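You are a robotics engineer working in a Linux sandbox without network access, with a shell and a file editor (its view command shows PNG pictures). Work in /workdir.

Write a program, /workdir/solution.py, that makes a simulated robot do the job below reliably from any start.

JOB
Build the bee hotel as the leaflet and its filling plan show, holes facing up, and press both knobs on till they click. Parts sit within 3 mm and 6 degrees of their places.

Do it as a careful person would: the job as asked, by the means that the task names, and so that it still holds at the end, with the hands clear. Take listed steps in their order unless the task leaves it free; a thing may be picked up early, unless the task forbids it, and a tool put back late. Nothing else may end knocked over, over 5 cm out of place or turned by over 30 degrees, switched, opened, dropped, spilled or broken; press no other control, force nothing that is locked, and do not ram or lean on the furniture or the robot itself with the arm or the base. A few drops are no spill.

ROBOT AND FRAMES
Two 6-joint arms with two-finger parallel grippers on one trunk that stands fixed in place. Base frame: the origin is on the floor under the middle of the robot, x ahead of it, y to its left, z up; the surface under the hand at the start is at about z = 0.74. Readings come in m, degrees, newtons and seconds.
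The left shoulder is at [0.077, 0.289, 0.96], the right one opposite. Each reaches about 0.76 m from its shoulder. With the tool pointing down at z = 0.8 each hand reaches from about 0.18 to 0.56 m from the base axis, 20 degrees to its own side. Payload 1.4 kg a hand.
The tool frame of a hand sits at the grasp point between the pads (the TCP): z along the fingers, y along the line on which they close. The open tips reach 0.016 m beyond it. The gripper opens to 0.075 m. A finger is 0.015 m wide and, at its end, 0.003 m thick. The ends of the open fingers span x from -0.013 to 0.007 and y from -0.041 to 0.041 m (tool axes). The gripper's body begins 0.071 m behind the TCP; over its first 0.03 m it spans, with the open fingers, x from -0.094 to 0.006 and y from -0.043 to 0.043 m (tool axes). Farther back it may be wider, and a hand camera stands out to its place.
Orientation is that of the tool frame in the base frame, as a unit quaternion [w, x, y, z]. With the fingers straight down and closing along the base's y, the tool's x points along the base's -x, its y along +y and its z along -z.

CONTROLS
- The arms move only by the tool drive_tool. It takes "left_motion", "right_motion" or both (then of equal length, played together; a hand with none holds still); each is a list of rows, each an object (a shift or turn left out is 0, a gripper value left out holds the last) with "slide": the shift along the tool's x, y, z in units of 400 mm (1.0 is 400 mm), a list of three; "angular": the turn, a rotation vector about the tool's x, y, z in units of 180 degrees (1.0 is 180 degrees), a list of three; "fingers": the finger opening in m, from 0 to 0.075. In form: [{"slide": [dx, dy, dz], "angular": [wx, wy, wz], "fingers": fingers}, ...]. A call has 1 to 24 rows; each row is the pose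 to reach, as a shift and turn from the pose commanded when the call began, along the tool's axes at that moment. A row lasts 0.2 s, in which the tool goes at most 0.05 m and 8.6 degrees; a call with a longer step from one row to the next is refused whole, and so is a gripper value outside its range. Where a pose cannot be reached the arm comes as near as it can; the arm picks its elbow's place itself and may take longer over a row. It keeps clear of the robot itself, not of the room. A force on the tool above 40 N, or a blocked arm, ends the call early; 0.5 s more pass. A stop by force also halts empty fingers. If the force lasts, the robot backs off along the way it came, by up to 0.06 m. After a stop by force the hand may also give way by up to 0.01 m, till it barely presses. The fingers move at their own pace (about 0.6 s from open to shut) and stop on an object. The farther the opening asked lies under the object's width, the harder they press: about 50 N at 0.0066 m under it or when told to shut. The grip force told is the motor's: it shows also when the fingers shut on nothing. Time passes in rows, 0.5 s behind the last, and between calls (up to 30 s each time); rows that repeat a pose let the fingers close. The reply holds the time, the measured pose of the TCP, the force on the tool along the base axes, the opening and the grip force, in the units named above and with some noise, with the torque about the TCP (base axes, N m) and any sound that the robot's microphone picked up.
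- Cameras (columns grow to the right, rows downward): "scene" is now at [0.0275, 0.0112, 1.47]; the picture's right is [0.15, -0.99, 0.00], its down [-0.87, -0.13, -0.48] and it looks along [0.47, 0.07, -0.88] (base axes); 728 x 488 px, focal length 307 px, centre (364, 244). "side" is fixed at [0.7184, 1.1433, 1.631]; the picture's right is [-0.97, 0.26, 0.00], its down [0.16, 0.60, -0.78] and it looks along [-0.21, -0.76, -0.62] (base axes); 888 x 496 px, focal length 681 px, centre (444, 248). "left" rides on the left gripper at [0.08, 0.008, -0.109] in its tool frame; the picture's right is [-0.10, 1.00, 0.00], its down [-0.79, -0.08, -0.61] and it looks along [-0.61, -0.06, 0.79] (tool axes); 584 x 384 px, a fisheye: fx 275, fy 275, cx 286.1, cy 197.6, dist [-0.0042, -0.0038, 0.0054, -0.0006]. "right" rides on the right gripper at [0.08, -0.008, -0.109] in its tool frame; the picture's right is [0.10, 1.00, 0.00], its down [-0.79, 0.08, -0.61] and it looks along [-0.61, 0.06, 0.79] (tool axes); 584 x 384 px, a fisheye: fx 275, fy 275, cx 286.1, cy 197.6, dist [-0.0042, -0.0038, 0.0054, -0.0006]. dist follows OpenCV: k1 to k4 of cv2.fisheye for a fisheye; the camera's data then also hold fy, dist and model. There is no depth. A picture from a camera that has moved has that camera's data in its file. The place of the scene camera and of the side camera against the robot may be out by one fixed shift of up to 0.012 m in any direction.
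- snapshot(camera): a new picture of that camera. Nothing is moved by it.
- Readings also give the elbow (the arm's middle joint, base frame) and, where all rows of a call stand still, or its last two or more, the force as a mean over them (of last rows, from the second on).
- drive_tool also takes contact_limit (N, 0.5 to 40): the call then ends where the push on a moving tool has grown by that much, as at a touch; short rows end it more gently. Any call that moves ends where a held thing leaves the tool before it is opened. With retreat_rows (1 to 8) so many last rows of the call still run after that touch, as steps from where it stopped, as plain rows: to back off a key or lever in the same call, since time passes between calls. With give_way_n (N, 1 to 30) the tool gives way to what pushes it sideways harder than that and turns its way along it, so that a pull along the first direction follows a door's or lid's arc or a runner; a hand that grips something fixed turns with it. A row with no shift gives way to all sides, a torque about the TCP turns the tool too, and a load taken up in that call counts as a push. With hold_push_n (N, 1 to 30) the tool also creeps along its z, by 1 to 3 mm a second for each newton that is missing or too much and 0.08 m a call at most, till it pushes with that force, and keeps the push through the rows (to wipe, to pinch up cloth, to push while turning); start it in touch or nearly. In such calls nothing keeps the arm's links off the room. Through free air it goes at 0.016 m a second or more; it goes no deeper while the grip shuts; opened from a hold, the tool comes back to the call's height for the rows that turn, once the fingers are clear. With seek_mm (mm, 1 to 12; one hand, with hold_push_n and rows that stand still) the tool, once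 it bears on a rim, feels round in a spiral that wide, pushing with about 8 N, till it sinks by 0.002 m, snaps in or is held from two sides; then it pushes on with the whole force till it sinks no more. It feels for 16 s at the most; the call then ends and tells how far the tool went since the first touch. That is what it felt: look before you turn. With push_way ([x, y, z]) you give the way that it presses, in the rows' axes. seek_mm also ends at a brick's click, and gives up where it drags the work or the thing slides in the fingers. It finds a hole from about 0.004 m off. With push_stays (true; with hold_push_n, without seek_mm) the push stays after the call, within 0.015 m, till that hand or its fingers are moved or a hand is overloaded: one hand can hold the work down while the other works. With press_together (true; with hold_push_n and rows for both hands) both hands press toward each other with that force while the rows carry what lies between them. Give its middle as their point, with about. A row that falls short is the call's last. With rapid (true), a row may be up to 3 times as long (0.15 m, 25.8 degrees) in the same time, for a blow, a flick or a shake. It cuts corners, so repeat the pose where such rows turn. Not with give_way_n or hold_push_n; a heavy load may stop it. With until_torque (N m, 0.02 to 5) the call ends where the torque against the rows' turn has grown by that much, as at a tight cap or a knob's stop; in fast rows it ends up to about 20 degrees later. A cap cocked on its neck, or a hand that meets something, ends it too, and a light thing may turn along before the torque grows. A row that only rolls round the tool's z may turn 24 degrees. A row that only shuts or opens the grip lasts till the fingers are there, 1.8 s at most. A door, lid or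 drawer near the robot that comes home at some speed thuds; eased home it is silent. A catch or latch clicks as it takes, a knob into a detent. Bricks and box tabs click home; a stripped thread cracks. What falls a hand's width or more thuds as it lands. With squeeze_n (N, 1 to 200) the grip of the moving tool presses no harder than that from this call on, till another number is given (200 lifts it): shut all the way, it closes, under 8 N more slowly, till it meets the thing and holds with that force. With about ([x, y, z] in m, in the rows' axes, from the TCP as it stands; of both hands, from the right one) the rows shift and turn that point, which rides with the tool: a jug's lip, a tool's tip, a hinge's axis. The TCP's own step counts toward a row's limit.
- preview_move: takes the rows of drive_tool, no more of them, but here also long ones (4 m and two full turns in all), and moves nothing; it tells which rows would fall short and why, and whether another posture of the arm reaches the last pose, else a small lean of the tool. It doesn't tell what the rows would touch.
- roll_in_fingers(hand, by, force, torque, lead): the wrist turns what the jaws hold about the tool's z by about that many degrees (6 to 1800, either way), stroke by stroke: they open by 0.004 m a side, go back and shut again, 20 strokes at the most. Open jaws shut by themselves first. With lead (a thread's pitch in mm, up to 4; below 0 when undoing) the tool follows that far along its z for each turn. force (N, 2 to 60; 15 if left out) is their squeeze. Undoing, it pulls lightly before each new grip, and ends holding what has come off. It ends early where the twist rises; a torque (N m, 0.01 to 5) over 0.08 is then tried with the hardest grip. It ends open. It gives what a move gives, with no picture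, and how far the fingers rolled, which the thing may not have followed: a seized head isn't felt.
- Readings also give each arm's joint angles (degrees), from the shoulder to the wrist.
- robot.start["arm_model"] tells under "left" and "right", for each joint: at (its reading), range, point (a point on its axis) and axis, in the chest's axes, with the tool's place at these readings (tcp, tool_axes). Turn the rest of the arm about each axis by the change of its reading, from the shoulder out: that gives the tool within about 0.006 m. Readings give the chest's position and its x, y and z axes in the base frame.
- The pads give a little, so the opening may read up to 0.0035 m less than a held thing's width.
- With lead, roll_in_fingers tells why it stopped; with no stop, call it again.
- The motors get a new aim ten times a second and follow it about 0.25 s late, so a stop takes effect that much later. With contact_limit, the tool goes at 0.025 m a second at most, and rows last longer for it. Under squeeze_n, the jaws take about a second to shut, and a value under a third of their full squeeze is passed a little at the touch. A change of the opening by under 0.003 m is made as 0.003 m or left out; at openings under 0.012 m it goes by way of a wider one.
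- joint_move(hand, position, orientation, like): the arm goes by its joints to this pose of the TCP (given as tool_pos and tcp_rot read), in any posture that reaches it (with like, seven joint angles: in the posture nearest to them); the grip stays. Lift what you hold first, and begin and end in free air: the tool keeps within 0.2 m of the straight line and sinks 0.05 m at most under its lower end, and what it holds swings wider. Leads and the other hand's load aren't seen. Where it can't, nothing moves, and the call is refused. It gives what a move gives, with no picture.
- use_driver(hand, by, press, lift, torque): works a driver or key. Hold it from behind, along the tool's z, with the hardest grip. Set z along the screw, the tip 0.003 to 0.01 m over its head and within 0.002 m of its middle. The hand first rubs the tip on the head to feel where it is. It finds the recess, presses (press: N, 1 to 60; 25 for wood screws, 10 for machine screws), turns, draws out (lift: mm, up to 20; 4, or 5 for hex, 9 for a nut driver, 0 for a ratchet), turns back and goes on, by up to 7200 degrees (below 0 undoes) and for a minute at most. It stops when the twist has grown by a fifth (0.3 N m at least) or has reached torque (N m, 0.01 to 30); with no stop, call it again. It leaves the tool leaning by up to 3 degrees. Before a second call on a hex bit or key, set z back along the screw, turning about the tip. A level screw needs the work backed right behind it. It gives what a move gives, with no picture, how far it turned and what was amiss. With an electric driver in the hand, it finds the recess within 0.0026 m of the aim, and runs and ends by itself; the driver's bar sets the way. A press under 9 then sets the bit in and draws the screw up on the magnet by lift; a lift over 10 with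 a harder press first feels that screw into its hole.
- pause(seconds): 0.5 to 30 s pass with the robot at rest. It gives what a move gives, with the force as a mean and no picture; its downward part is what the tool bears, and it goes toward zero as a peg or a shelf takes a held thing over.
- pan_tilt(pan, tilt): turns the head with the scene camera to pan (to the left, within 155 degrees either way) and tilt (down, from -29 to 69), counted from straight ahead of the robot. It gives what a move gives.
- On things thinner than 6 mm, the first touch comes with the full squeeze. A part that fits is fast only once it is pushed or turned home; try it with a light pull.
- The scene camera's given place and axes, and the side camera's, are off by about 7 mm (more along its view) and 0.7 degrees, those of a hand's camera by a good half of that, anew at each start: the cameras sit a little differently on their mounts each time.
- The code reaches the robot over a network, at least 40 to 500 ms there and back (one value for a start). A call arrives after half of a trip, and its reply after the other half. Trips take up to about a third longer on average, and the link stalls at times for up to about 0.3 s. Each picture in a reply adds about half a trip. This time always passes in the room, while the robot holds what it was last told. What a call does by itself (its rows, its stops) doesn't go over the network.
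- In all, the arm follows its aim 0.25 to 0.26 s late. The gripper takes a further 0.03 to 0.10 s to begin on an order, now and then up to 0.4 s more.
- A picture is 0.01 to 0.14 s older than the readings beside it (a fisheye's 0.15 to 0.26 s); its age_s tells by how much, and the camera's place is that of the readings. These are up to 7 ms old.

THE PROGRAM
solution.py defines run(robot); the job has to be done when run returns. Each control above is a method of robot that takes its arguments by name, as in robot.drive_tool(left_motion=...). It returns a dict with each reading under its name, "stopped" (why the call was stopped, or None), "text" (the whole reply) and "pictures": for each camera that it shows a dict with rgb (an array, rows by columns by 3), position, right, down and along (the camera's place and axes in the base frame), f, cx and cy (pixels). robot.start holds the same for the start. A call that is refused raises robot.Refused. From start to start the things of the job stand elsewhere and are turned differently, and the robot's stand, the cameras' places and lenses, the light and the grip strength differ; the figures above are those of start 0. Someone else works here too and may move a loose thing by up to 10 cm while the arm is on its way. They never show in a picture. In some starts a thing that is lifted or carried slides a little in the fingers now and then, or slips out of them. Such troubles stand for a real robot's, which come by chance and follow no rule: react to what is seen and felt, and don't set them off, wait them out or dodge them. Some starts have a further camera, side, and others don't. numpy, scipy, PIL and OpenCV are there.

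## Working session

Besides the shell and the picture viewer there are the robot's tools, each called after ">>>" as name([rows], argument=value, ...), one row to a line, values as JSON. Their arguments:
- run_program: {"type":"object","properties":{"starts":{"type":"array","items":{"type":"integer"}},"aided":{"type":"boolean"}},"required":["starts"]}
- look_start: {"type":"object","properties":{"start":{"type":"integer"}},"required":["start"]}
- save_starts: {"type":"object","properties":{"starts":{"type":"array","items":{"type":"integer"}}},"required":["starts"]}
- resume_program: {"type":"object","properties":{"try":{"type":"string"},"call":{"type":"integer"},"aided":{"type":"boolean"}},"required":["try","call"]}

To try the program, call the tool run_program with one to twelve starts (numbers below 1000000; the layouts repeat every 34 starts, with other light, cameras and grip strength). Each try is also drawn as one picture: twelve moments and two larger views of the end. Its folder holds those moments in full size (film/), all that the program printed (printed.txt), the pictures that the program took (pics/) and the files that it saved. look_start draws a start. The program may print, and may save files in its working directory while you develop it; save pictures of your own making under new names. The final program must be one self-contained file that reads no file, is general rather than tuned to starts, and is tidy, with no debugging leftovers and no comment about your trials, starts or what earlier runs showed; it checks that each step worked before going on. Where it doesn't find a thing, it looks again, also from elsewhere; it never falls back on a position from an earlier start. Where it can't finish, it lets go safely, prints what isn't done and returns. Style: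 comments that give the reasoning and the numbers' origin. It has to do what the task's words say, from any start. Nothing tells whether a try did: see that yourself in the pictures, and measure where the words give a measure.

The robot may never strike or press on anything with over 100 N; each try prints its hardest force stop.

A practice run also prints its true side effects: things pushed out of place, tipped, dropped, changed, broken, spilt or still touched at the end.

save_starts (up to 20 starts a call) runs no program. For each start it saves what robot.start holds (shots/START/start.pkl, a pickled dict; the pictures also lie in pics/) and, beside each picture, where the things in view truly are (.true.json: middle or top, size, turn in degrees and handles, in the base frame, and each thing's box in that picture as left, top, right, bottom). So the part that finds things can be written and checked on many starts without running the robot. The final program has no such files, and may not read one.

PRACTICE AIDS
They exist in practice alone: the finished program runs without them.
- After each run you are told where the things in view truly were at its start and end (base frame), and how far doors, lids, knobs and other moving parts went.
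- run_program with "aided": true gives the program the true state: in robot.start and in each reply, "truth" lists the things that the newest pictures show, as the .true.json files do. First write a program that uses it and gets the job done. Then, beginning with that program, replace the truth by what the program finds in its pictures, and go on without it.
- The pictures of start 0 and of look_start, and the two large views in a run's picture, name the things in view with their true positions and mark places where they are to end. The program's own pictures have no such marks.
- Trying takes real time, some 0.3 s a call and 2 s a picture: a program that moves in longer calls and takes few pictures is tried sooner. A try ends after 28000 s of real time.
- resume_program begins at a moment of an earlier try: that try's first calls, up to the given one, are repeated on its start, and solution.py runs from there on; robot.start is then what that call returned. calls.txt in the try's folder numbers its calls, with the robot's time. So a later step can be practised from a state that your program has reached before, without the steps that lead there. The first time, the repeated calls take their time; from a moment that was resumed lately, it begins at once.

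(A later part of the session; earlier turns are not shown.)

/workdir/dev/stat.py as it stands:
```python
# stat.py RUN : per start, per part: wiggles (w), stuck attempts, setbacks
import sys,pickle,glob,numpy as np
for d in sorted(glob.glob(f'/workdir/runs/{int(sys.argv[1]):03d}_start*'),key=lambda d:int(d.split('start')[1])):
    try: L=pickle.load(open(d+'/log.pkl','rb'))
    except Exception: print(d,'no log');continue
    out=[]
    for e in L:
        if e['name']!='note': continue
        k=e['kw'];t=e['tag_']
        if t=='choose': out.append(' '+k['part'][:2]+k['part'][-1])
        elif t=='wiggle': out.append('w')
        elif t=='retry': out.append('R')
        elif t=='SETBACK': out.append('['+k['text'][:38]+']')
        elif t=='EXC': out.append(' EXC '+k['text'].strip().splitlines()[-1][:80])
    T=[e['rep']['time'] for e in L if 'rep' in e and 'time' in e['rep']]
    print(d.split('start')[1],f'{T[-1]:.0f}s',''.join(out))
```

>>> run_program(starts=[142,138,130,132,133,134,135,136,137,140,141,143])

```text
start 142: the program ran to its end; ended at 1451 s after 500 calls; force stops 0; side effects: none; picture: runs/025_start142/film.png
truly, at the start (base frame, m): long divider middle [0.235, -0.2, 0.776], turned -128.0 degrees; short divider middle [0.303, -0.253, 0.776], turned -128.0 degrees; long divider middle [0.269, -0.227, 0.776], turned -128.0 degrees; short divider middle [0.337, -0.279, 0.776], turned -128.0 degrees; drilled block middle [0.456, -0.164, 0.782], turned 32.0 degrees; clay block middle [0.449, 0.256, 0.782], turned -123.0 degrees; drilled block middle [0.436, -0.301, 0.782], turned -168.0 degrees; reed bundle middle [0.456, -0.427, 0.782], turned 179.0 degrees; drilled log middle [0.517, -0.282, 0.783], turned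 161.0 degrees; reed bundle middle [0.388, -0.424, 0.782], turned -74.0 degrees; drilled log middle [0.465, 0.53, 0.783], turned 173.0 degrees; reed bundle middle [0.202, 0.041, 0.782], turned -9.0 degrees; drilled block middle [0.567, 0.497, 0.782], turned -50.0 degrees; bird guard middle [0.306, 0.319, 0.754], turned -93.0 degrees; red knob middle [0.323, 0.605, 0.751], turned 51.0 degrees; red knob middle [0.515, 0.255, 0.751], turned -104.0 degrees
truly, at the end (base frame, m): long divider middle [0.33, 0.05, 0.778], turned -90.0 degrees; short divider middle [0.36, 0.079, 0.778], turned 180.0 degrees; long divider middle [0.389, 0.05, 0.778], turned -90.0 degrees; short divider middle [0.359, 0.021, 0.778], turned 180.0 degrees; drilled block middle [0.302, 0.108, 0.79], turned 90.0 degrees; clay block middle [0.301, 0.05, 0.79], turned 180.0 degrees; drilled block middle [0.302, -0.009, 0.79], turned -90.0 degrees; reed bundle middle [0.361, -0.009, 0.79], turned -134.0 degrees; drilled log middle [0.359, 0.049, 0.79], turned -168.0 degrees; reed bundle middle [0.36, 0.108, 0.79], turned -55.0 degrees; drilled log middle [0.417, 0.106, 0.791], turned -140.0 degrees; reed bundle middle [0.417, 0.049, 0.79], turned 50.0 degrees; drilled block middle [0.418, -0.008, 0.79], turned 180.0 degrees; bird guard middle [0.359, 0.049, 0.859], turned 90.0 degrees; red knob middle [0.36, -0.056, 0.869], turned 18.0 degrees; red knob middle [0.36, 0.156, 0.869], turned 94.0 degrees
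logs: the left arm's move was cut short (stopped in row 9 (left hand): the held thing left the tool)
The bee hotel is built and both knobs have clicked.

start 138: the program ran to its end; ended at 14285 s after 3481 calls; force stops 0; side effects: none; picture: runs/025_start138/film.png
truly, at the start (base frame, m): long divider middle [0.204, -0.471, 0.776], turned -90.0 degrees; short divider middle [0.29, -0.471, 0.776], turned -90.0 degrees; long divider middle [0.247, -0.471, 0.776], turned -90.0 degrees; short divider middle [0.333, -0.471, 0.776], turned -90.0 degrees; drilled block middle [0.411, -0.562, 0.782], turned -5.0 degrees; clay block middle [0.442, 0.013, 0.782], turned 5.0 degrees; drilled block middle [0.38, -0.625, 0.782], turned -89.0 degrees; reed bundle middle [0.484, -0.536, 0.782], turned -163.0 degrees; drilled log middle [0.431, -0.316, 0.783], turned -82.0 degrees; reed bundle middle [0.465, -0.409, 0.782], turned 145.0 degrees; drilled log middle [0.353, 0.299, 0.783], turned 34.0 degrees; reed bundle middle [0.527, -0.319, 0.782], turned -144.0 degrees; drilled block middle [0.551, 0.186, 0.782], turned -174.0 degrees; bird guard middle [0.284, 0.128, 0.754], turned -90.0 degrees; red knob middle [0.582, 0.257, 0.751], turned 141.0 degrees; red knob middle [0.223, 0.368, 0.751], turned 53.0 degrees
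truly, at the end (base frame, m): long divider middle [0.391, -0.149, 0.778], turned 90.0 degrees; short divider middle [0.363, -0.12, 0.778], turned 3.0 degrees; long divider middle [0.334, -0.15, 0.778], turned 90.0 degrees; short divider middle [0.363, -0.179, 0.778], turned 1.0 degrees; drilled block middle [0.42, -0.208, 0.79], turned 180.0 degrees; clay block middle [0.306, -0.152, 0.79], turned 1.0 degrees; drilled block middle [0.305, -0.208, 0.79], turned 90.0 degrees; reed bundle middle [0.42, -0.146, 0.79], turned -146.0 degrees; drilled log middle [0.361, -0.149, 0.79], turned -100.0 degrees; reed bundle middle [0.53, -0.261, 0.782], turned -121.0 degrees; drilled log middle [0.421, -0.09, 0.791], turned -98.0 degrees; reed bundle middle [0.425, -0.38, 0.762], turned -55.0 degrees; drilled block middle [0.306, -0.092, 0.79], turned 90.0 degrees; bird guard middle [0.284, 0.128, 0.754], turned -90.0 degrees; red knob middle [0.582, 0.257, 0.751], turned 141.0 degrees; red knob middle [0.223, 0.368, 0.751], turned 53.0 degrees
reed bundles: reeds 1 is not seated
reed bundles: reeds 2 does not go in
reed bundles: reeds 3 does not go in
reed bundles: reeds 2 does not go in
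reed bundles: reeds 2 is not where it was
reed bundles: reeds 1 does not go in
reed bundles: reeds 1 does not go in
reed bundles: reeds 1 does not go in
reed bundles: this grip on reeds 1 does not suit its place
reed bundles: this grip on reeds 1 does not suit its place
reed bundles: reeds 1 does not go in
reed bundles: reeds 1 does not go in
reed bundles: reeds 1 does not go in
reed bundles: reeds 1 does not go in
reed bundles: reeds 1 does not go in
reed bundles: reeds 1 does not go in
reed bundles: reeds 1 does not go in
reed bundles: reeds 1 does not go in
reed bundles: this grip on reeds 1 does not suit its place
reed bundles: the right arm's move was cut short (stopped in row 9 (right hand): the held thing left the tool)
reed bundles: reeds 1 is not where it was
reed bundles: reeds 1 does not go in
reed bundles: the right arm's move was cut short (out of reach)
reed bundles: reeds 1 does not go in
reed bundles: reeds 1 does not go in
reed bundles: reeds 1 does not go in
reed bundles: reeds 1 does not go in
reed bundles: reeds 1 does not go in
reed bundles: reeds 1 does not go in
reed bundles: reeds 1 does not go in
Not done: reed bundles, bird guard, knobs

start 130: the program ran to its end; ended at 3273 s after 972 calls; force stops 1, the hardest at 40 N; side effects: none; picture: runs/025_start130/film.png
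truly, at the start (base frame, m): long divider middle [0.256, -0.29, 0.776], turned -90.0 degrees; short divider middle [0.342, -0.29, 0.776], turned -90.0 degrees; long divider middle [0.299, -0.29, 0.776], turned -90.0 degrees; short divider middle [0.385, -0.29, 0.776], turned -90.0 degrees; drilled block middle [0.467, -0.209, 0.782], turned -35.0 degrees; clay block middle [0.592, 0.281, 0.782], turned 92.0 degrees; drilled block middle [0.35, -0.425, 0.782], turned 57.0 degrees; reed bundle middle [0.517, -0.461, 0.782], turned -4.0 degrees; drilled log middle [0.476, -0.365, 0.783], turned -82.0 degrees; reed bundle middle [0.437, -0.485, 0.782], turned 88.0 degrees; drilled log middle [0.573, 0.443, 0.783], turned 135.0 degrees; reed bundle middle [0.55, -0.193, 0.782], turned -84.0 degrees; drilled block middle [0.491, 0.172, 0.782], turned -174.0 degrees; bird guard middle [0.347, 0.286, 0.754], turned -95.0 degrees; red knob middle [0.331, 0.473, 0.751], turned -46.0 degrees; red knob middle [0.569, 0.163, 0.751], turned 41.0 degrees
truly, at the end (base frame, m): long divider middle [0.439, 0.0, 0.778], turned -90.0 degrees; short divider middle [0.41, 0.029, 0.778], turned 180.0 degrees; long divider middle [0.381, 0.0, 0.778], turned 90.0 degrees; short divider middle [0.41, -0.029, 0.778], turned 0.0 degrees; drilled block middle [0.468, -0.057, 0.79], turned -90.0 degrees; clay block middle [0.351, 0.0, 0.79], turned 0.0 degrees; drilled block middle [0.352, -0.059, 0.79], turned 180.0 degrees; reed bundle middle [0.411, 0.059, 0.79], turned 127.0 degrees; drilled log middle [0.41, 0.0, 0.79], turned -45.0 degrees; reed bundle middle [0.467, 0.0, 0.79], turned -149.0 degrees; drilled log middle [0.466, 0.057, 0.791], turned 94.0 degrees; reed bundle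 middle [0.411, -0.059, 0.79], turned -80.0 degrees; drilled block middle [0.351, 0.059, 0.79], turned -90.0 degrees; bird guard middle [0.41, 0.001, 0.859], turned 90.0 degrees; red knob middle [0.41, 0.106, 0.869], turned -75.0 degrees; red knob middle [0.432, 0.191, 0.752], turned 76.0 degrees
clay and drilled blocks: clay is not where it was
knobs: knob 2 does not click
knobs: knob 2 is not where it was
knobs: the left arm's move was cut short (stopped in row 2 (left hand): the force on the tool passed its limit at 40 N (the readings are from after the stop))
knobs: knob 2 is not where it was
knobs: knob 2 is not where it was
Not done: knobs

start 132: the program ran to its end; ended at 1620 s after 527 calls; force stops 0; side effects: none; picture: runs/025_start132/film.png
truly, at the start (base frame, m): long divider middle [0.31, -0.217, 0.776], turned -108.0 degrees; short divider middle [0.391, -0.244, 0.776], turned -108.0 degrees; long divider middle [0.351, -0.231, 0.776], turned -108.0 degrees; short divider middle [0.432, -0.257, 0.776], turned -108.0 degrees; drilled block middle [0.308, -0.407, 0.782], turned -164.0 degrees; clay block middle [0.648, 0.43, 0.782], turned -40.0 degrees; drilled block middle [0.309, -0.014, 0.782], turned -52.0 degrees; reed bundle middle [0.517, -0.406, 0.782], turned -81.0 degrees; drilled log middle [0.585, -0.252, 0.783], turned 164.0 degrees; reed bundle middle [0.518, -0.168, 0.782], turned 105.0 degrees; drilled log middle [0.61, 0.274, 0.783], turned -57.0 degrees; reed bundle middle [0.59, -0.169, 0.782], turned -92.0 degrees; drilled block middle [0.49, 0.488, 0.782], turned -69.0 degrees; bird guard middle [0.431, 0.308, 0.754], turned -91.0 degrees; red knob middle [0.638, 0.365, 0.751], turned -131.0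 degrees; red knob middle [0.282, 0.116, 0.751], turned 167.0 degrees
truly, at the end (base frame, m): long divider middle [0.489, -0.001, 0.778], turned -90.0 degrees; short divider middle [0.46, 0.028, 0.778], turned -180.0 degrees; long divider middle [0.43, -0.001, 0.778], turned -90.0 degrees; short divider middle [0.46, -0.03, 0.778], turned -179.0 degrees; drilled block middle [0.519, -0.059, 0.79], turned 0.0 degrees; clay block middle [0.401, -0.002, 0.79], turned -180.0 degrees; drilled block middle [0.402, -0.058, 0.79], turned 0.0 degrees; reed bundle middle [0.517, 0.0, 0.79], turned 53.0 degrees; drilled log middle [0.46, -0.002, 0.79], turned 142.0 degrees; reed bundle middle [0.46, 0.056, 0.79], turned 124.0 degrees; drilled log middle [0.517, 0.058, 0.791], turned -9.0 degrees; reed bundle middle [0.46, -0.058, 0.79], turned -91.0 degrees; drilled block middle [0.402, 0.058, 0.79], turned -180.0 degrees; bird guard middle [0.46, 0.0, 0.859], turned 90.0 degrees; red knob middle [0.46, 0.106, 0.869], turned 124.0 degrees; red knob middle [0.46, -0.106, 0.869], turned 155.0 degrees
logs: log 2 is not where it was
logs: the left arm's move was cut short (stopped in row 7 (left hand): the held thing left the tool)
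The bee hotel is built and both knobs have clicked.

start 133: the program ran to its end; ended at 1601 s after 490 calls; force stops 0; side effects: none; picture: runs/025_start133/film.png
truly, at the start (base frame, m): long divider middle [0.294, -0.302, 0.776], turned -83.0 degrees; short divider middle [0.38, -0.291, 0.776], turned -83.0 degrees; long divider middle [0.337, -0.297, 0.776], turned -83.0 degrees; short divider middle [0.422, -0.286, 0.776], turned -83.0 degrees; drilled block middle [0.303, -0.086, 0.782], turned 175.0 degrees; clay block middle [0.64, 0.443, 0.782], turned 109.0 degrees; drilled block middle [0.538, -0.27, 0.782], turned -104.0 degrees; reed bundle middle [0.568, -0.389, 0.782], turned 43.0 degrees; drilled log middle [0.583, -0.178, 0.783], turned 3.0 degrees; reed bundle middle [0.492, -0.161, 0.782], turned -77.0 degrees; drilled log middle [0.644, 0.326, 0.783], turned -15.0 degrees; reed bundle middle [0.35, -0.426, 0.782], turned -176.0 degrees; drilled block middle [0.457, 0.486, 0.782], turned 80.0 degrees; bird guard middle [0.411, 0.297, 0.754], turned -90.0 degrees; red knob middle [0.277, 0.086, 0.751], turned 29.0 degrees; red knob middle [0.55, 0.386, 0.751], turned -16.0 degrees
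truly, at the end (base frame, m): long divider middle [0.489, 0.0, 0.778], turned 90.0 degrees; short divider middle [0.46, 0.029, 0.778], turned 0.0 degrees; long divider middle [0.43, 0.0, 0.778], turned -90.0 degrees; short divider middle [0.46, -0.029, 0.778], turned 0.0 degrees; drilled block middle [0.401, -0.058, 0.79], turned -90.0 degrees; clay block middle [0.402, 0.0, 0.79], turned 0.0 degrees; drilled block middle [0.519, -0.059, 0.79], turned -90.0 degrees; reed bundle middle [0.518, 0.001, 0.79], turned 168.0 degrees; drilled log middle [0.458, -0.001, 0.79], turned -67.0 degrees; reed bundle middle [0.459, 0.058, 0.79], turned 17.0 degrees; drilled log middle [0.517, 0.06, 0.791], turned -74.0 degrees; reed bundle middle [0.458, -0.057, 0.79], turned -32.0 degrees; drilled block middle [0.401, 0.059, 0.79], turned 0.0 degrees; bird guard middle [0.46, -0.001, 0.859], turned 90.0 degrees; red knob middle [0.46, -0.106, 0.869], turned 39.0 degrees; red knob middle [0.46, 0.106, 0.869], turned -157.0 degrees
logs: log 2 is not where it was
The bee hotel is built and both knobs have clicked.

start 134: the program ran to its end; ended at 1335 s after 480 calls; force stops 0; side effects: none; picture: runs/025_start134/film.png
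truly, at the start (base frame, m): long divider middle [0.248, -0.297, 0.776], turned -103.0 degrees; short divider middle [0.332, -0.317, 0.776], turned -103.0 degrees; long divider middle [0.29, -0.307, 0.776], turned -103.0 degrees; short divider middle [0.374, -0.327, 0.776], turned -103.0 degrees; drilled block middle [0.542, -0.518, 0.782], turned -178.0 degrees; clay block middle [0.576, 0.172, 0.782], turned 176.0 degrees; drilled block middle [0.484, -0.393, 0.782], turned 148.0 degrees; reed bundle middle [0.472, -0.214, 0.782], turned -40.0 degrees; drilled log middle [0.268, -0.058, 0.783], turned 136.0 degrees; reed bundle middle [0.398, -0.502, 0.782], turned 14.0 degrees; drilled log middle [0.58, 0.31, 0.783], turned 4.0 degrees; reed bundle middle [0.476, -0.296, 0.782], turned -13.0 degrees; drilled block middle [0.505, 0.334, 0.782], turned -88.0 degrees; bird guard middle [0.339, 0.224, 0.754], turned -111.0 degrees; red knob middle [0.313, 0.488, 0.751], turned -140.0 degrees; red knob middle [0.348, 0.426, 0.751], turned -2.0 degrees
truly, at the end (base frame, m): long divider middle [0.439, -0.05, 0.778], turned -90.0 degrees; short divider middle [0.411, -0.021, 0.778], turned 180.0 degrees; long divider middle [0.38, -0.05, 0.778], turned -90.0 degrees; short divider middle [0.41, -0.078, 0.778], turned 180.0 degrees; drilled block middle [0.469, -0.109, 0.79], turned 180.0 degrees; clay block middle [0.352, -0.049, 0.79], turned 91.0 degrees; drilled block middle [0.351, -0.106, 0.79], turned 179.0 degrees; reed bundle middle [0.411, -0.109, 0.79], turned 43.0 degrees; drilled log middle [0.409, -0.048, 0.79], turned -5.0 degrees; reed bundle middle [0.468, -0.05, 0.79], turned -176.0 degrees; drilled log middle [0.466, 0.007, 0.791], turned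 -37.0 degrees; reed bundle middle [0.409, 0.009, 0.79], turned 106.0 degrees; drilled block middle [0.351, 0.008, 0.79], turned -90.0 degrees; bird guard middle [0.41, -0.051, 0.859], turned 90.0 degrees; red knob middle [0.41, -0.156, 0.869], turned 171.0 degrees; red knob middle [0.41, 0.056, 0.869], turned -117.0 degrees
logs: log 1 is not where it was
The bee hotel is built and both knobs have clicked.

start 135: the program ran to its end; ended at 1424 s after 503 calls; force stops 0; side effects: none; picture: runs/025_start135/film.png
truly, at the start (base frame, m): long divider middle [0.284, -0.315, 0.776], turned -96.0 degrees; short divider middle [0.369, -0.323, 0.776], turned -96.0 degrees; long divider middle [0.327, -0.319, 0.776], turned -96.0 degrees; short divider middle [0.412, -0.327, 0.776], turned -96.0 degrees; drilled block middle [0.497, -0.552, 0.782], turned 57.0 degrees; clay block middle [0.313, 0.008, 0.782], turned 159.0 degrees; drilled block middle [0.315, -0.084, 0.782], turned 36.0 degrees; reed bundle middle [0.642, -0.465, 0.782], turned -108.0 degrees; drilled log middle [0.497, -0.325, 0.783], turned 35.0 degrees; reed bundle middle [0.49, -0.422, 0.782], turned 53.0 degrees; drilled log middle [0.556, 0.286, 0.783], turned -79.0 degrees; reed bundle middle [0.588, -0.579, 0.782], turned -94.0 degrees; drilled block middle [0.564, 0.188, 0.782], turned 69.0 degrees; bird guard middle [0.36, 0.205, 0.754], turned -94.0 degrees; red knob middle [0.543, 0.364, 0.751], turned -6.0 degrees; red knob middle [0.479, 0.408, 0.751], turned -67.0 degrees
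truly, at the end (base frame, m): long divider middle [0.489, -0.1, 0.778], turned 90.0 degrees; short divider middle [0.46, -0.071, 0.778], turned -180.0 degrees; long divider middle [0.431, -0.1, 0.778], turned 90.0 degrees; short divider middle [0.459, -0.13, 0.778], turned -180.0 degrees; drilled block middle [0.519, -0.158, 0.79], turned -180.0 degrees; clay block middle [0.403, -0.102, 0.79], turned -90.0 degrees; drilled block middle [0.403, -0.159, 0.79], turned 90.0 degrees; reed bundle middle [0.46, -0.159, 0.79], turned -87.0 degrees; drilled log middle [0.46, -0.102, 0.79], turned 69.0 degrees; reed bundle middle [0.517, -0.099, 0.79], turned 52.0 degrees; drilled log middle [0.517, -0.042, 0.791], turned -140.0 degrees; reed bundle middle [0.461, -0.041, 0.79], turned -65.0 degrees; drilled block middle [0.402, -0.042, 0.79], turned 0.0 degrees; bird guard middle [0.46, -0.101, 0.859], turned -90.0 degrees; red knob middle [0.46, 0.006, 0.869], turned 1.0 degrees; red knob middle [0.46, -0.206, 0.869], turned 38.0 degrees
clay and drilled blocks: block 1 is not where it was
The bee hotel is built and both knobs have clicked.

start 136: the program ran to its end; ended at 1770 s after 389 calls; force stops 0; side effects: none; picture: runs/025_start136/film.png
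truly, at the start (base frame, m): long divider middle [0.337, -0.184, 0.776], turned -97.0 degrees; short divider middle [0.422, -0.195, 0.776], turned -97.0 degrees; long divider middle [0.379, -0.19, 0.776], turned -97.0 degrees; short divider middle [0.465, -0.201, 0.776], turned -97.0 degrees; drilled block middle [0.592, -0.358, 0.782], turned 135.0 degrees; clay block middle [0.533, 0.27, 0.782], turned -15.0 degrees; drilled block middle [0.298, -0.368, 0.782], turned 44.0 degrees; reed bundle middle [0.487, -0.397, 0.782], turned 177.0 degrees; drilled log middle [0.267, -0.095, 0.783], turned 101.0 degrees; reed bundle middle [0.54, -0.222, 0.782], turned -109.0 degrees; drilled log middle [0.392, 0.527, 0.783], turned 60.0 degrees; reed bundle middle [0.271, 0.012, 0.782], turned -3.0 degrees; drilled block middle [0.554, 0.378, 0.782], turned 103.0 degrees; bird guard middle [0.372, 0.339, 0.754], turned -94.0 degrees; red knob middle [0.472, 0.537, 0.751], turned 63.0 degrees; red knob middle [0.244, 0.335, 0.751], turned 92.0 degrees
truly, at the end (base frame, m): long divider middle [0.405, -0.509, 0.746], turned -120.0 degrees; short divider middle [0.422, -0.195, 0.776], turned -97.0 degrees; long divider middle [0.381, 0.05, 0.778], turned -90.0 degrees; short divider middle [0.465, -0.201, 0.776], turned -97.0 degrees; drilled block middle [0.592, -0.358, 0.782], turned 135.0 degrees; clay block middle [0.533, 0.27, 0.782], turned -15.0 degrees; drilled block middle [0.298, -0.368, 0.782], turned 44.0 degrees; reed bundle middle [0.487, -0.397, 0.782], turned 177.0 degrees; drilled log middle [0.555, 0.187, 0.783], turned -136.0 degrees; reed bundle middle [0.54, -0.222, 0.782], turned -109.0 degrees; drilled log middle [0.392, 0.527, 0.783], turned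 60.0 degrees; reed bundle middle [0.271, 0.012, 0.782], turned -3.0 degrees; drilled block middle [0.554, 0.378, 0.782], turned 103.0 degrees; bird guard middle [0.372, 0.339, 0.754], turned -94.0 degrees; red knob middle [0.472, 0.537, 0.751], turned 63.0 degrees; red knob middle [0.244, 0.335, 0.751], turned 92.0 degrees
long dividers: the left arm's move was cut short (stopped in row 8 (left hand): the held thing left the tool)
long dividers: there is no room to take long 1 and set it down
long dividers: there is no room to take long 1 and set it down
long dividers: there is no room to take long 1 and set it down
long dividers: the left arm's move was cut short (out of reach)
long dividers: there is no room to take long 1 and set it down
long dividers: the left arm's move was cut short (out of reach)
long dividers: there is no room to take long 1 and set it down
long dividers: there is no room to take long 1 and set it down
long dividers: there is no room to take long 1 and set it down
long dividers: there is no room to take long 1 and set it down
long dividers: there is no room to take long 1 and set it down
long dividers: there is no room to take long 1 and set it down
long dividers: there is no room to take long 1 and set it down
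long dividers: there is no room to take long 1 and set it down
long dividers: the right arm's move was cut short (stopped in row 17 (right hand): the held thing left the tool)
Not done: long dividers, short dividers, clay and drilled blocks, logs, reed bundles, bird guard, knobs

start 137: the program ran to its end; ended at 1396 s after 476 calls; force stops 0; side effects: none; picture: runs/025_start137/film.png
truly, at the start (base frame, m): long divider middle [0.269, -0.308, 0.776], turned -91.0 degrees; short divider middle [0.355, -0.309, 0.776], turned -91.0 degrees; long divider middle [0.312, -0.309, 0.776], turned -91.0 degrees; short divider middle [0.398, -0.31, 0.776], turned -91.0 degrees; drilled block middle [0.459, -0.395, 0.782], turned -94.0 degrees; clay block middle [0.528, 0.144, 0.782], turned -167.0 degrees; drilled block middle [0.284, -0.454, 0.782], turned 148.0 degrees; reed bundle middle [0.379, -0.441, 0.782], turned 81.0 degrees; drilled log middle [0.531, -0.228, 0.783], turned 73.0 degrees; reed bundle middle [0.527, -0.432, 0.782], turned 102.0 degrees; drilled log middle [0.563, 0.343, 0.783], turned -137.0 degrees; reed bundle middle [0.516, -0.302, 0.782], turned -76.0 degrees; drilled block middle [0.38, 0.48, 0.782], turned -143.0 degrees; bird guard middle [0.369, 0.217, 0.754], turned -90.0 degrees; red knob middle [0.51, 0.27, 0.751], turned 100.0 degrees; red knob middle [0.271, 0.4, 0.751], turned 170.0 degrees
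truly, at the end (base frame, m): long divider middle [0.439, -0.05, 0.778], turned 90.0 degrees; short divider middle [0.41, -0.02, 0.778], turned 179.0 degrees; long divider middle [0.381, -0.05, 0.778], turned -90.0 degrees; short divider middle [0.41, -0.08, 0.778], turned 179.0 degrees; drilled block middle [0.353, -0.109, 0.79], turned 0.0 degrees; clay block middle [0.353, -0.048, 0.79], turned 90.0 degrees; drilled block middle [0.467, -0.109, 0.79], turned 180.0 degrees; reed bundle middle [0.409, 0.009, 0.79], turned -135.0 degrees; drilled log middle [0.409, -0.05, 0.79], turned 24.0 degrees; reed bundle middle [0.411, -0.109, 0.79], turned 101.0 degrees; drilled log middle [0.466, 0.008, 0.791], turned 131.0 degrees; reed bundle middle [0.468, -0.05, 0.79], turned 48.0 degrees; drilled block middle [0.351, 0.009, 0.79], turned 90.0 degrees; bird guard middle [0.41, -0.05, 0.859], turned -90.0 degrees; red knob middle [0.41, -0.156, 0.869], turned -3.0 degrees; red knob middle [0.41, 0.056, 0.869], turned 34.0 degrees
The bee hotel is built and both knobs have clicked.

start 140: the program ran to its end; ended at 1393 s after 469 calls; force stops 0; side effects: none; picture: runs/025_start140/film.png
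truly, at the start (base frame, m): long divider middle [0.278, -0.296, 0.776], turned -104.0 degrees; short divider middle [0.361, -0.317, 0.776], turned -104.0 degrees; long divider middle [0.319, -0.306, 0.776], turned -104.0 degrees; short divider middle [0.403, -0.327, 0.776], turned -104.0 degrees; drilled block middle [0.583, -0.384, 0.782], turned -158.0 degrees; clay block middle [0.497, 0.255, 0.782], turned 110.0 degrees; drilled block middle [0.492, -0.305, 0.782], turned -100.0 degrees; reed bundle middle [0.364, -0.473, 0.782], turned 156.0 degrees; drilled log middle [0.266, -0.024, 0.783], turned -100.0 degrees; reed bundle middle [0.48, -0.159, 0.782], turned -88.0 degrees; drilled log middle [0.376, 0.445, 0.783], turned 113.0 degrees; reed bundle middle [0.575, -0.186, 0.782], turned 84.0 degrees; drilled block middle [0.644, 0.336, 0.782], turned -72.0 degrees; bird guard middle [0.33, 0.255, 0.754], turned -92.0 degrees; red knob middle [0.5, 0.438, 0.751], turned -24.0 degrees; red knob middle [0.242, 0.454, 0.751], turned 160.0 degrees
truly, at the end (base frame, m): long divider middle [0.439, -0.001, 0.778], turned -90.0 degrees; short divider middle [0.41, 0.028, 0.778], turned -180.0 degrees; long divider middle [0.381, 0.0, 0.778], turned -90.0 degrees; short divider middle [0.41, -0.03, 0.778], turned -180.0 degrees; drilled block middle [0.352, -0.058, 0.79], turned -90.0 degrees; clay block middle [0.351, -0.001, 0.79], turned -1.0 degrees; drilled block middle [0.352, 0.058, 0.79], turned 0.0 degrees; reed bundle middle [0.469, -0.001, 0.79], turned -59.0 degrees; drilled log middle [0.409, 0.001, 0.79], turned 42.0 degrees; reed bundle middle [0.41, 0.057, 0.79], turned -145.0 degrees; drilled log middle [0.467, 0.058, 0.791], turned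 31.0 degrees; reed bundle middle [0.411, -0.058, 0.79], turned 73.0 degrees; drilled block middle [0.467, -0.059, 0.79], turned -180.0 degrees; bird guard middle [0.409, -0.001, 0.859], turned -90.0 degrees; red knob middle [0.41, -0.106, 0.869], turned -154.0 degrees; red knob middle [0.41, 0.106, 0.869], turned 67.0 degrees
The bee hotel is built and both knobs have clicked.

start 141: the program ran to its end; ended at 1533 s after 495 calls; force stops 0; side effects: none; picture: runs/025_start141/film.png
truly, at the start (base frame, m): long divider middle [0.287, -0.17, 0.776], turned -84.0 degrees; short divider middle [0.373, -0.161, 0.776], turned -84.0 degrees; long divider middle [0.33, -0.165, 0.776], turned -84.0 degrees; short divider middle [0.415, -0.157, 0.776], turned -84.0 degrees; drilled block middle [0.517, -0.28, 0.782], turned 6.0 degrees; clay block middle [0.618, 0.36, 0.782], turned 166.0 degrees; drilled block middle [0.502, -0.198, 0.782], turned -87.0 degrees; reed bundle middle [0.431, -0.364, 0.782], turned 108.0 degrees; drilled log middle [0.62, -0.243, 0.783], turned -163.0 degrees; reed bundle middle [0.631, -0.17, 0.782], turned -18.0 degrees; drilled log middle [0.631, 0.568, 0.783], turned -17.0 degrees; reed bundle middle [0.493, -0.1, 0.782], turned -69.0 degrees; drilled block middle [0.422, 0.556, 0.782], turned 142.0 degrees; bird guard middle [0.363, 0.364, 0.754], turned -84.0 degrees; red knob middle [0.526, 0.347, 0.751], turned -55.0 degrees; red knob middle [0.327, 0.602, 0.751], turned -2.0 degrees
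truly, at the end (base frame, m): long divider middle [0.489, 0.1, 0.778], turned -90.0 degrees; short divider middle [0.46, 0.072, 0.778], turned 0.0 degrees; long divider middle [0.43, 0.101, 0.778], turned -90.0 degrees; short divider middle [0.46, 0.129, 0.778], turned 0.0 degrees; drilled block middle [0.402, 0.158, 0.79], turned 90.0 degrees; clay block middle [0.401, 0.101, 0.79], turned 90.0 degrees; drilled block middle [0.402, 0.043, 0.79], turned -90.0 degrees; reed bundle middle [0.461, 0.158, 0.79], turned 165.0 degrees; drilled log middle [0.46, 0.101, 0.79], turned 143.0 degrees; reed bundle middle [0.461, 0.043, 0.79], turned -33.0 degrees; drilled log middle [0.519, 0.157, 0.791], turned -64.0 degrees; reed bundle middle [0.518, 0.101, 0.79], turned -115.0 degrees; drilled block middle [0.517, 0.041, 0.79], turned 90.0 degrees; bird guard middle [0.46, 0.101, 0.859], turned 90.0 degrees; red knob middle [0.46, 0.206, 0.869], turned -135.0 degrees; red knob middle [0.46, -0.006, 0.869], turned -52.0 degrees
logs: log 1 is not where it was
The bee hotel is built and both knobs have clicked.

start 143: the program ran to its end; ended at 1274 s after 463 calls; force stops 0; side effects: none; picture: runs/025_start143/film.png
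truly, at the start (base frame, m): long divider middle [0.25, -0.304, 0.776], turned -80.0 degrees; short divider middle [0.335, -0.289, 0.776], turned -80.0 degrees; long divider middle [0.292, -0.296, 0.776], turned -80.0 degrees; short divider middle [0.377, -0.281, 0.776], turned -80.0 degrees; drilled block middle [0.418, -0.421, 0.782], turned -65.0 degrees; clay block middle [0.532, 0.319, 0.782], turned 166.0 degrees; drilled block middle [0.25, -0.471, 0.782], turned -15.0 degrees; reed bundle middle [0.593, -0.389, 0.782], turned -166.0 degrees; drilled log middle [0.463, -0.223, 0.783], turned 111.0 degrees; reed bundle middle [0.494, -0.307, 0.782], turned -144.0 degrees; drilled log middle [0.507, 0.156, 0.783], turned -8.0 degrees; reed bundle middle [0.603, -0.236, 0.782], turned 9.0 degrees; drilled block middle [0.364, 0.459, 0.782], turned 155.0 degrees; bird guard middle [0.34, 0.216, 0.754], turned -98.0 degrees; red knob middle [0.286, 0.483, 0.751], turned 105.0 degrees; red knob middle [0.545, 0.41, 0.751], turned -89.0 degrees
truly, at the end (base frame, m): long divider middle [0.439, -0.049, 0.778], turned 90.0 degrees; short divider middle [0.411, -0.021, 0.778], turned 0.0 degrees; long divider middle [0.381, -0.05, 0.778], turned 90.0 degrees; short divider middle [0.41, -0.079, 0.778], turned 0.0 degrees; drilled block middle [0.468, -0.107, 0.79], turned 90.0 degrees; clay block middle [0.352, -0.05, 0.79], turned -180.0 degrees; drilled block middle [0.353, -0.109, 0.79], turned -180.0 degrees; reed bundle middle [0.411, -0.109, 0.79], turned -131.0 degrees; drilled log middle [0.41, -0.051, 0.79], turned 123.0 degrees; reed bundle middle [0.409, 0.009, 0.79], turned -111.0 degrees; drilled log middle [0.467, 0.008, 0.791], turned -58.0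 degrees; reed bundle middle [0.469, -0.051, 0.79], turned 90.0 degrees; drilled block middle [0.352, 0.007, 0.79], turned 0.0 degrees; bird guard middle [0.409, -0.05, 0.859], turned -90.0 degrees; red knob middle [0.41, 0.056, 0.869], turned 70.0 degrees; red knob middle [0.41, -0.156, 0.869], turned -160.0 degrees
The bee hotel is built and both knobs have clicked.
```

```bash
cd /workdir; python3 dev/stat.py 25 | cut -c1-300; python3 dev/show.py 25 138 0 480 trim | awk '/choose reeds 1/{f=1} f' | cut -c1-160 | head -75
```

```text
130 3273s  lo2 lo1 sh2 sh1 bl1 bl2 bl3 cly[clay is not where it was] cly lo2 lo1 re1 re2 re3 gud kn1w kn2w[knob 2 does not click] kn2[knob 2 is not where it was] kn2 kn2 kn2 kn2 kn2 kn2[the left arm's move was cut short (sto] kn2 kn2 kn2 kn2 kn2 kn2 kn2 kn2 kn2 kn2[knob 2 is not where it was] kn2 kn
132 1620s  lo2 lo1 sh1 sh2 bl1 bl3 bl2w cly lo2[log 2 is not where it was] lo2wwR lo1[the left arm's move was cut short (sto] lo1 re1 re2 re3 gud kn1w kn2w
133 1601s  lo2 lo1 sh2 sh1 bl2 bl3 bl1 cly lo2[log 2 is not where it was] lo2 lo1 re1 re3 re2 gudw kn1 kn2
134 1335s  lo2 lo1 sh2w sh1 bl1 bl2 bl3 cly lo2 lo1[log 1 is not where it was] lo1 re1 re3 re2 gud kn1w kn2w
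135 1424s  lo1 lo2 sh2 sh1 cly bl1[block 1 is not where it was] bl1 bl2 bl3 lo2 lo1 re1 re2 re3 gud kn2w kn1 kn1
136 1769s  lo2 lo1[the left arm's move was cut short (sto] lo1[there is no room to take long 1 and se] lo1[there is no room to take long 1 and se] lo1[there is no room to take long 1 and se] lo1[the left arm's move was cut short (out] lo1[there is no room to take long 1 and se] lo1[the left arm's mo
137 1396s  lo1 lo2 sh2 sh1 cly bl1 bl2 bl3 lo2 lo1 re1 re2 re3 gud kn1 kn2wwRw
138 14285s  lo1 lo2 sh2 sh1 clyww bl1w bl2 bl3 lo2 lo1 re1[reeds 1 is not seated] re2wwRwwRwwRwwR[reeds 2 does not go in] re3wwRwwRwwRwwR[reeds 3 does not go in] re2wwRwwRwwRwwR[reeds 2 does not go in] re2[reeds 2 is not where it was] re1 re1wwRwwRwwRwwR[reeds 1 does not go in] re1wwRwwRwwRwwR[reeds
140 1392s  lo1 lo2 sh1 sh2 cly bl2w bl3 bl1 lo1 lo2 re1w re3 re2 gud kn1 kn2
141 1532s  lo1 lo2 sh1 sh2 bl2w bl1 cly bl3 lo2 lo1[log 1 is not where it was] lo1 re1 re3 re2 gudw kn1w kn2w
142 1450s  lo1 lo2 sh1 sh2 cly bl2 bl3 bl1 lo1[the left arm's move was cut short (sto] lo1 lo1 lo2 re3 re1 re2 gudw kn1 kn2
143 1274s  lo1 lo2 sh2ww sh1 cly bl1 bl2 bl3 lo2 lo1 re1 re2 re3 gudw kn1w kn2
298 choose reeds 1 hand=1 pitch=15.0 i=3 n=9 take=14.0 leave=9.1 to=house lie=1.0
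301 p65r reeds1:0.81
303 p66r reeds1:0.78
305 grip reeds 1 width=42.2 [-2.1 -0.8 -1.2 -0.1 -0.4 0.1]
309 p67r reeds1:0.79
309 held reeds 1 loose=False [0.9 0.2 2.5 0.1 -0.4 0.0]
309 p67r house:0.78
309 hover sides=(-1, 1) room=30.0
311 p68r reeds1:0.78
311 held reeds 1 loose=False [1.0 0.2 2.5 0.1 -0.3 0.0]
311 p68r house:0.76
312 at reeds 1 [4.0 -2.7 70.8 -7.0 -7.2 -0.5] force=[-0.8 -0.8 1.8]
315 at reeds 1 [-2.1 -1.5 37.7 -0.0 0.1 -0.1] force=[-6.0 -2.0 -1.4]
316 at reeds 1 [0.3 -1.1 18.2 -0.0 -0.1 -0.1] force=[0.2 -0.3 2.7]
317 at reeds 1 [-1.0 -1.4 -0.5 -0.0 0.1 -0.1] force=[2.2 -0.1 2.6]
320 p69r house:0.76 reeds1:0.64*
320 placed reeds 1 [-0.3 -0.8 3.4 1.0 -3.2 -0.0]
320 SETBACK reeds 1 is not seated
325 missing ['reeds 1']
328 missing ['reeds 1']
328 p71r reeds1:0.93
328 fallen reeds 1 merit=32.1 flat=True at=[527.1 -310.6 782.5] z=[-0.0 -0.0 1.0]
330 missing ['reeds 1']
330 p72r reeds1:0.88
330 fallen reeds 1 merit=20.8 flat=True at=[529.6 -310.8 782.5] z=[0.0 -0.0 1.0]
332 missing ['reeds 1']
332 p73r reeds1:0.00
332 fallen reeds 1 merit=12.8 flat=True at=[530.9 -310.5 782.5] z=[0.0 0.0 1.0]
335 missing ['reeds 1']
335 p74r reeds1:1.00
335 fallen reeds 1 merit=13.3 flat=True at=[528.0 -310.2 782.5] z=[-0.0 0.0 1.0]
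339 missing ['reeds 1']
341 missing ['reeds 1']
343 missing ['reeds 1']
347 missing ['reeds 1']
349 missing ['reeds 1']
351 missing ['reeds 1']
353 choose reeds 2 hand=1 pitch=15.0 i=3 n=9 take=14.0 leave=9.0 to=house lie=1.0
356 p81r reeds2:0.76
358 p82r reeds2:0.72
360 grip reeds 2 width=42.5 [0.8 0.5 -0.3 -0.1 -0.0 0.0]
364 p83r reeds2:0.78
364 held reeds 2 loose=False [0.2 -0.4 -0.2 -0.2 0.1 -0.0]
364 p83r house:0.77
364 hover sides=(-1, 1) room=30.0
366 p84r reeds2:0.70
366 held reeds 2 loose=False [0.2 -0.5 -0.2 -0.3 0.1 -0.0]
366 p84r house:0.77
367 at reeds 2 [5.6 -0.3 87.0 -6.2 -8.1 -0.4] force=[0.9 3.1 11.8]
370 at reeds 2 [12.8 6.3 78.7 1.9 -4.0 -1.1] force=[-6.7 -0.9 24.1]
370 wiggle 
372 at reeds 2 [14.1 6.8 83.2 1.7 -2.8 -0.1] force=[-2.4 -1.3 10.6]
372 wiggle 
374 at reeds 2 [13.2 6.8 83.3 1.6 -2.5 0.1] force=[-4.6 -2.3 6.7]
374 retry 
377 p85r reeds2:0.75
377 held reeds 2 loose=False [-1.8 0.6 0.6 0.3 1.3 0.0]
377 p85r house:0.78
377 hover sides=(-1, -1) room=15.1
379 p86r reeds2:0.75
379 held reeds 2 loose=False [-1.8 0.1 1.8 0.2 1.4 -0.0]
379 p86r house:0.77
380 at reeds 2 [4.1 4.4 87.3 7.4 -7.8 0.3] force=[1.8 -0.2 12.2]
383 at reeds 2 [14.0 11.3 80.5 3.3 -4.1 -0.7] force=[-4.8 -2.5 24.4]
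383 wiggle 
385 at reeds 2 [14.7 10.7 84.9 2.0 -3.1 0.1] force=[-6.8 -0.7 7.6]
385 wiggle 
387 at reeds 2 [14.5 7.9 85.1 1.6 -2.7 -0.2] force=[-4.9 0.1 8.5]
387 retry 
391 p87r reeds2:0.67
391 held reeds 2 loose=False [-1.5 0.1 1.8 0.1 1.3 -0.0]
391 p87r house:0.78
391 hover sides=(1, -1) room=21.3
393 p88r reeds2:0.71
393 held reeds 2 loose=False [-1.5 0.1 1.7 -0.0 1.2 0.0]
```

```bash
cd /workdir && python3 dev/show.py 25 130 0 760 trim,hover | awk '/choose knob 2/{f=1} f' | grep -v "held\|missing" | cut -c1-150 | head -130
```

```text
451 choose knob 2 hand=0 pitch=24.0 i=4 n=9 take=13.7 leave=11.8 to=house lie=1.0
454 p100l knob2:1.00
456 p101l knob2:1.00
458 grip knob 2 width=22.9 [1.0 -1.3 -0.5 0.0 0.3 0.4]
461 p102l knob2:0.66
461 p102l house:0.78
463 p103l knob2:0.88
463 p103l house:0.74
464 at knob 2 [-14.7 17.5 15.1 0.3 0.2 -0.1] force=[-6.5 7.6 -1.2]
465 at knob 2 [-12.0 14.1 9.4 -0.2 -0.1 -0.2] force=[-0.8 0.7 0.8]
465 wiggle 
466 at knob 2 [-11.2 12.2 3.8 -0.3 0.1 0.4] force=[-9.5 10.1 -3.2]
468 at knob 2 [-11.3 12.3 2.5 -0.3 0.1 0.4] force=[-4.0 4.6 4.7]
469 at knob 2 [-11.6 12.7 2.4 -0.2 0.1 0.4] force=[4.1 -5.7 12.5]
470 at knob 2 [-12.2 12.9 1.0 -0.0 0.2 0.3] force=[0.4 0.2 13.8]
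471 at knob 2 [-13.5 13.9 -0.6 0.3 0.6 0.3] force=[0.1 0.6 16.4]
472 at knob 2 [-13.7 14.2 -1.1 0.4 0.7 0.3] force=[-0.3 -0.5 20.3]
473 at knob 2 [-14.3 14.3 -2.0 0.5 0.8 0.3] force=[-8.4 7.8 22.6]
474 SHORT stopped in row 6 (left hand): the arm was blocked; the commanded pose is now the measured 
476 SETBACK knob 2 does not click
484 p105r knob2:0.64
484 fallen knob 2 merit=12.8 flat=False at=[385.3 -89.3 866.6] z=[-0.1 0.7 0.7]
486 p106r knob2:0.69
486 fallen knob 2 merit=35.6 flat=False at=[390.9 -84.3 858.0] z=[-0.9 -0.1 0.3]
488 p107r knob2:0.65
488 fallen knob 2 merit=33.6 flat=False at=[385.1 -86.8 861.5] z=[-0.9 -0.2 0.4]
491 p108r knob2:1.00
493 choose knob 2 hand=0 pitch=24.0 i=4 n=9 take=11.7 leave=11.2 to=house lie=1.0
496 p109l knob2:0.33*
496 SETBACK knob 2 is not where it was
504 p111r knob2:0.91
504 fallen knob 2 merit=59.3 flat=False at=[388.2 -82.2 858.5] z=[-0.3 -0.7 0.7]
506 p112r knob2:0.88
506 fallen knob 2 merit=66.5 flat=False at=[386.7 -84.7 861.8] z=[-1.0 -0.1 -0.1]
506 ends knob 2 facing=65.8 ratio=39.78219
508 choose knob 2 hand=0 pitch=32.0 i=6 n=18 take=13.6 leave=13.6 to=[484.8 201.5] lie=0.0
511 p113l knob2:0.93
511 ends knob 2 facing=87.3 ratio=33.88328
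513 p114l knob2:0.91
513 ends knob 2 facing=86.9 ratio=24.83634
515 grip knob 2 width=22.6 [0.4 0.4 1.3 -0.3 -0.2 0.1]
518 p115l knob2:1.00
520 p116l knob2:1.00
521 at knob 2 [-0.6 -2.0 4.4 -0.6 0.2 0.2] force=[-0.4 1.1 1.9]
522 at knob 2 [-0.6 0.2 -5.1 0.3 0.2 0.2] force=[-1.8 0.3 1.9]
526 p117l knob2:1.00
526 placed knob 2 [0.5 -0.1 -0.1 0.1 0.3 -0.0]
531 choose knob 2 hand=0 pitch=32.0 i=6 n=18 take=11.6 leave=12.8 to=[450.0 166.4] lie=0.0
534 p119l knob2:1.00
534 ends knob 2 facing=73.9 ratio=35.81131
536 p120l knob2:0.91
536 ends knob 2 facing=86.9 ratio=64.5889
538 grip knob 2 width=22.6 [2.0 1.1 -0.2 -0.0 0.4 -0.0]
542 p121l knob2:0.79
544 p122l knob2:0.86
545 at knob 2 [0.4 -0.2 6.3 -0.1 -0.2 0.0] force=[0.6 0.1 2.8]
546 at knob 2 [-0.3 -0.4 -1.1 -0.1 0.1 0.2] force=[-1.3 1.7 4.6]
549 p123l knob2:1.00
549 placed knob 2 [-1.1 0.4 0.4 -0.1 -0.2 -0.0]
554 choose knob 2 hand=0 pitch=40.0 i=25 n=36 take=10.9 leave=11.0 to=[449.8 166.6] lie=0.0
557 p125l knob2:1.00
557 ends knob 2 facing=75.0 ratio=22.205797
559 p126l knob2:1.00
559 ends knob 2 facing=85.2 ratio=44.656845
561 grip knob 2 width=22.9 [-0.5 -0.0 -1.2 0.1 -0.3 -0.2]
564 p127l knob2:0.80
566 p128l knob2:0.84
567 at knob 2 [1.3 -0.1 5.5 -0.0 -0.3 -0.2] force=[0.3 0.6 2.3]
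568 at knob 2 [-0.8 2.3 -1.9 0.6 -0.0 -0.1] force=[-3.1 -0.4 5.6]
572 p129l knob2:0.78
572 placed knob 2 [0.1 -0.0 -0.0 0.1 0.2 0.0]
577 choose knob 2 hand=0 pitch=22.0 i=5 n=18 take=11.3 leave=12.0 to=[449.6 166.8] lie=0.0
580 p131l knob2:0.91
580 ends knob 2 facing=63.2 ratio=23.288055
582 p132l knob2:1.00*
582 ends knob 2 facing=77.0 ratio=40.226585
584 grip knob 2 width=22.6 [2.2 0.1 -0.0 -0.1 0.4 0.1]
587 p133l knob2:0.84
589 p134l knob2:0.91
590 at knob 2 [0.2 -0.6 5.5 -0.1 -0.0 0.0] force=[-0.2 -1.3 2.7]
591 at knob 2 [-0.0 -0.2 -0.6 -0.0 0.0 0.0] force=[-1.6 -1.0 6.0]
594 p135l knob2:1.00
594 placed knob 2 [-1.0 0.3 0.4 -0.1 -0.4 0.0]
599 choose knob 2 hand=0 pitch=40.0 i=7 n=18 take=10.6 leave=13.0 to=[484.6 201.9] lie=0.0
602 p137l knob2:1.00
602 ends knob 2 facing=81.3 ratio=44.229965
604 p138l knob2:1.00
604 ends knob 2 facing=92.9 ratio=58.236122
606 grip knob 2 width=22.9 [-1.6 1.2 0.3 -0.3 -0.5 -0.1]
609 p139l knob2:0.93
611 p140l knob2:1.00
612 at knob 2 [0.2 -0.2 6.1 0.2 -0.1 0.0] force=[0.8 0.2 2.5]
613 at knob 2 [0.3 -0.1 -0.9 0.0 0.1 -0.1] force=[-3.9 1.3 8.2]
617 p141l knob2:1.00
617 placed knob 2 [0.3 -0.0 -0.0 0.0 0.1 -0.0]
622 choose knob 2 hand=0 pitch=22.0 i=5 n=18 take=11.1 leave=12.0 to=[449.6 167.0] lie=0.0
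625 p143l knob2:1.00
625 ends knob 2 facing=62.7 ratio=27.77128
627 p144l knob2:0.98
627 ends knob 2 facing=77.7 ratio=45.36923
629 grip knob 2 width=22.9 [-2.1 -0.1 0.2 0.2 -0.2 -0.2]
632 p145l knob2:0.87
634 p146l knob2:1.00
635 at knob 2 [0.1 -0.1 6.1 0.1 0.0 0.1] force=[0.5 -0.5 2.5]
636 at knob 2 [-0.5 -1.3 -0.8 -0.1 -0.2 0.2] force=[-1.3 -0.1 5.1]
637 SHORT stopped in row 2 (left hand): the force on the tool passed its limit at 40 N (the readings
637 SETBACK the left arm's move was cut short (stopped in row 2 (left hand): the force on the tool passed its limit at 40 N (the readings are from aft
643 choose knob 2 hand=0 pitch=0.0 i=22 n=36 take=10.0 leave=10.0 to=[484.6 237.0] lie=0.0
646 p148l knob2:1.00
648 p149l knob2:0.97
648 ends knob 2 facing=44.7 ratio=32.104996
650 grip knob 2 width=26.6 [-0.0 0.1 -0.5 -0.2 -0.0 0.2]
653 p150l knob2:0.58
655 p151l knob2:0.60
656 at knob 2 [0.8 -0.3 6.5 0.2 0.0 -0.3] force=[0.8 0.2 2.4]
657 at knob 2 [1.1 0.2 -0.6 0.1 0.0 0.1] force=[-10.6 1.7 4.1]
660 p152l knob2:0.72
660 placed knob 2 [-0.1 0.0 0.1 0.1 0.3 0.0]
665 choose knob 2 hand=0 pitch=40.0 i=7 n=18 take=11.0 leave=13.0 to=[449.6 167.0] lie=0.0
668 p154l knob2:1.00*
668 ends knob 2 facing=76.6 ratio=27.016615
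670 p155l knob2:1.00
670 ends knob 2 facing=92.5 ratio=48.34018
672 grip knob 2 width=22.6 [0.7 -1.6 -0.5 0.3 0.1 -0.2]
675 p156l knob2:1.00
677 p157l knob2:1.00
678 at knob 2 [0.1 -0.4 5.5 0.3 0.1 -0.0] force=[-0.9 -1.0 2.9]
679 at knob 2 [-0.0 -1.8 0.4 -0.4 -0.3 -0.2] force=[-5.4 0.9 8.4]
683 p158l knob2:1.00
683 placed knob 2 [-0.3 0.1 -0.1 0.1 0.3 -0.0]
```

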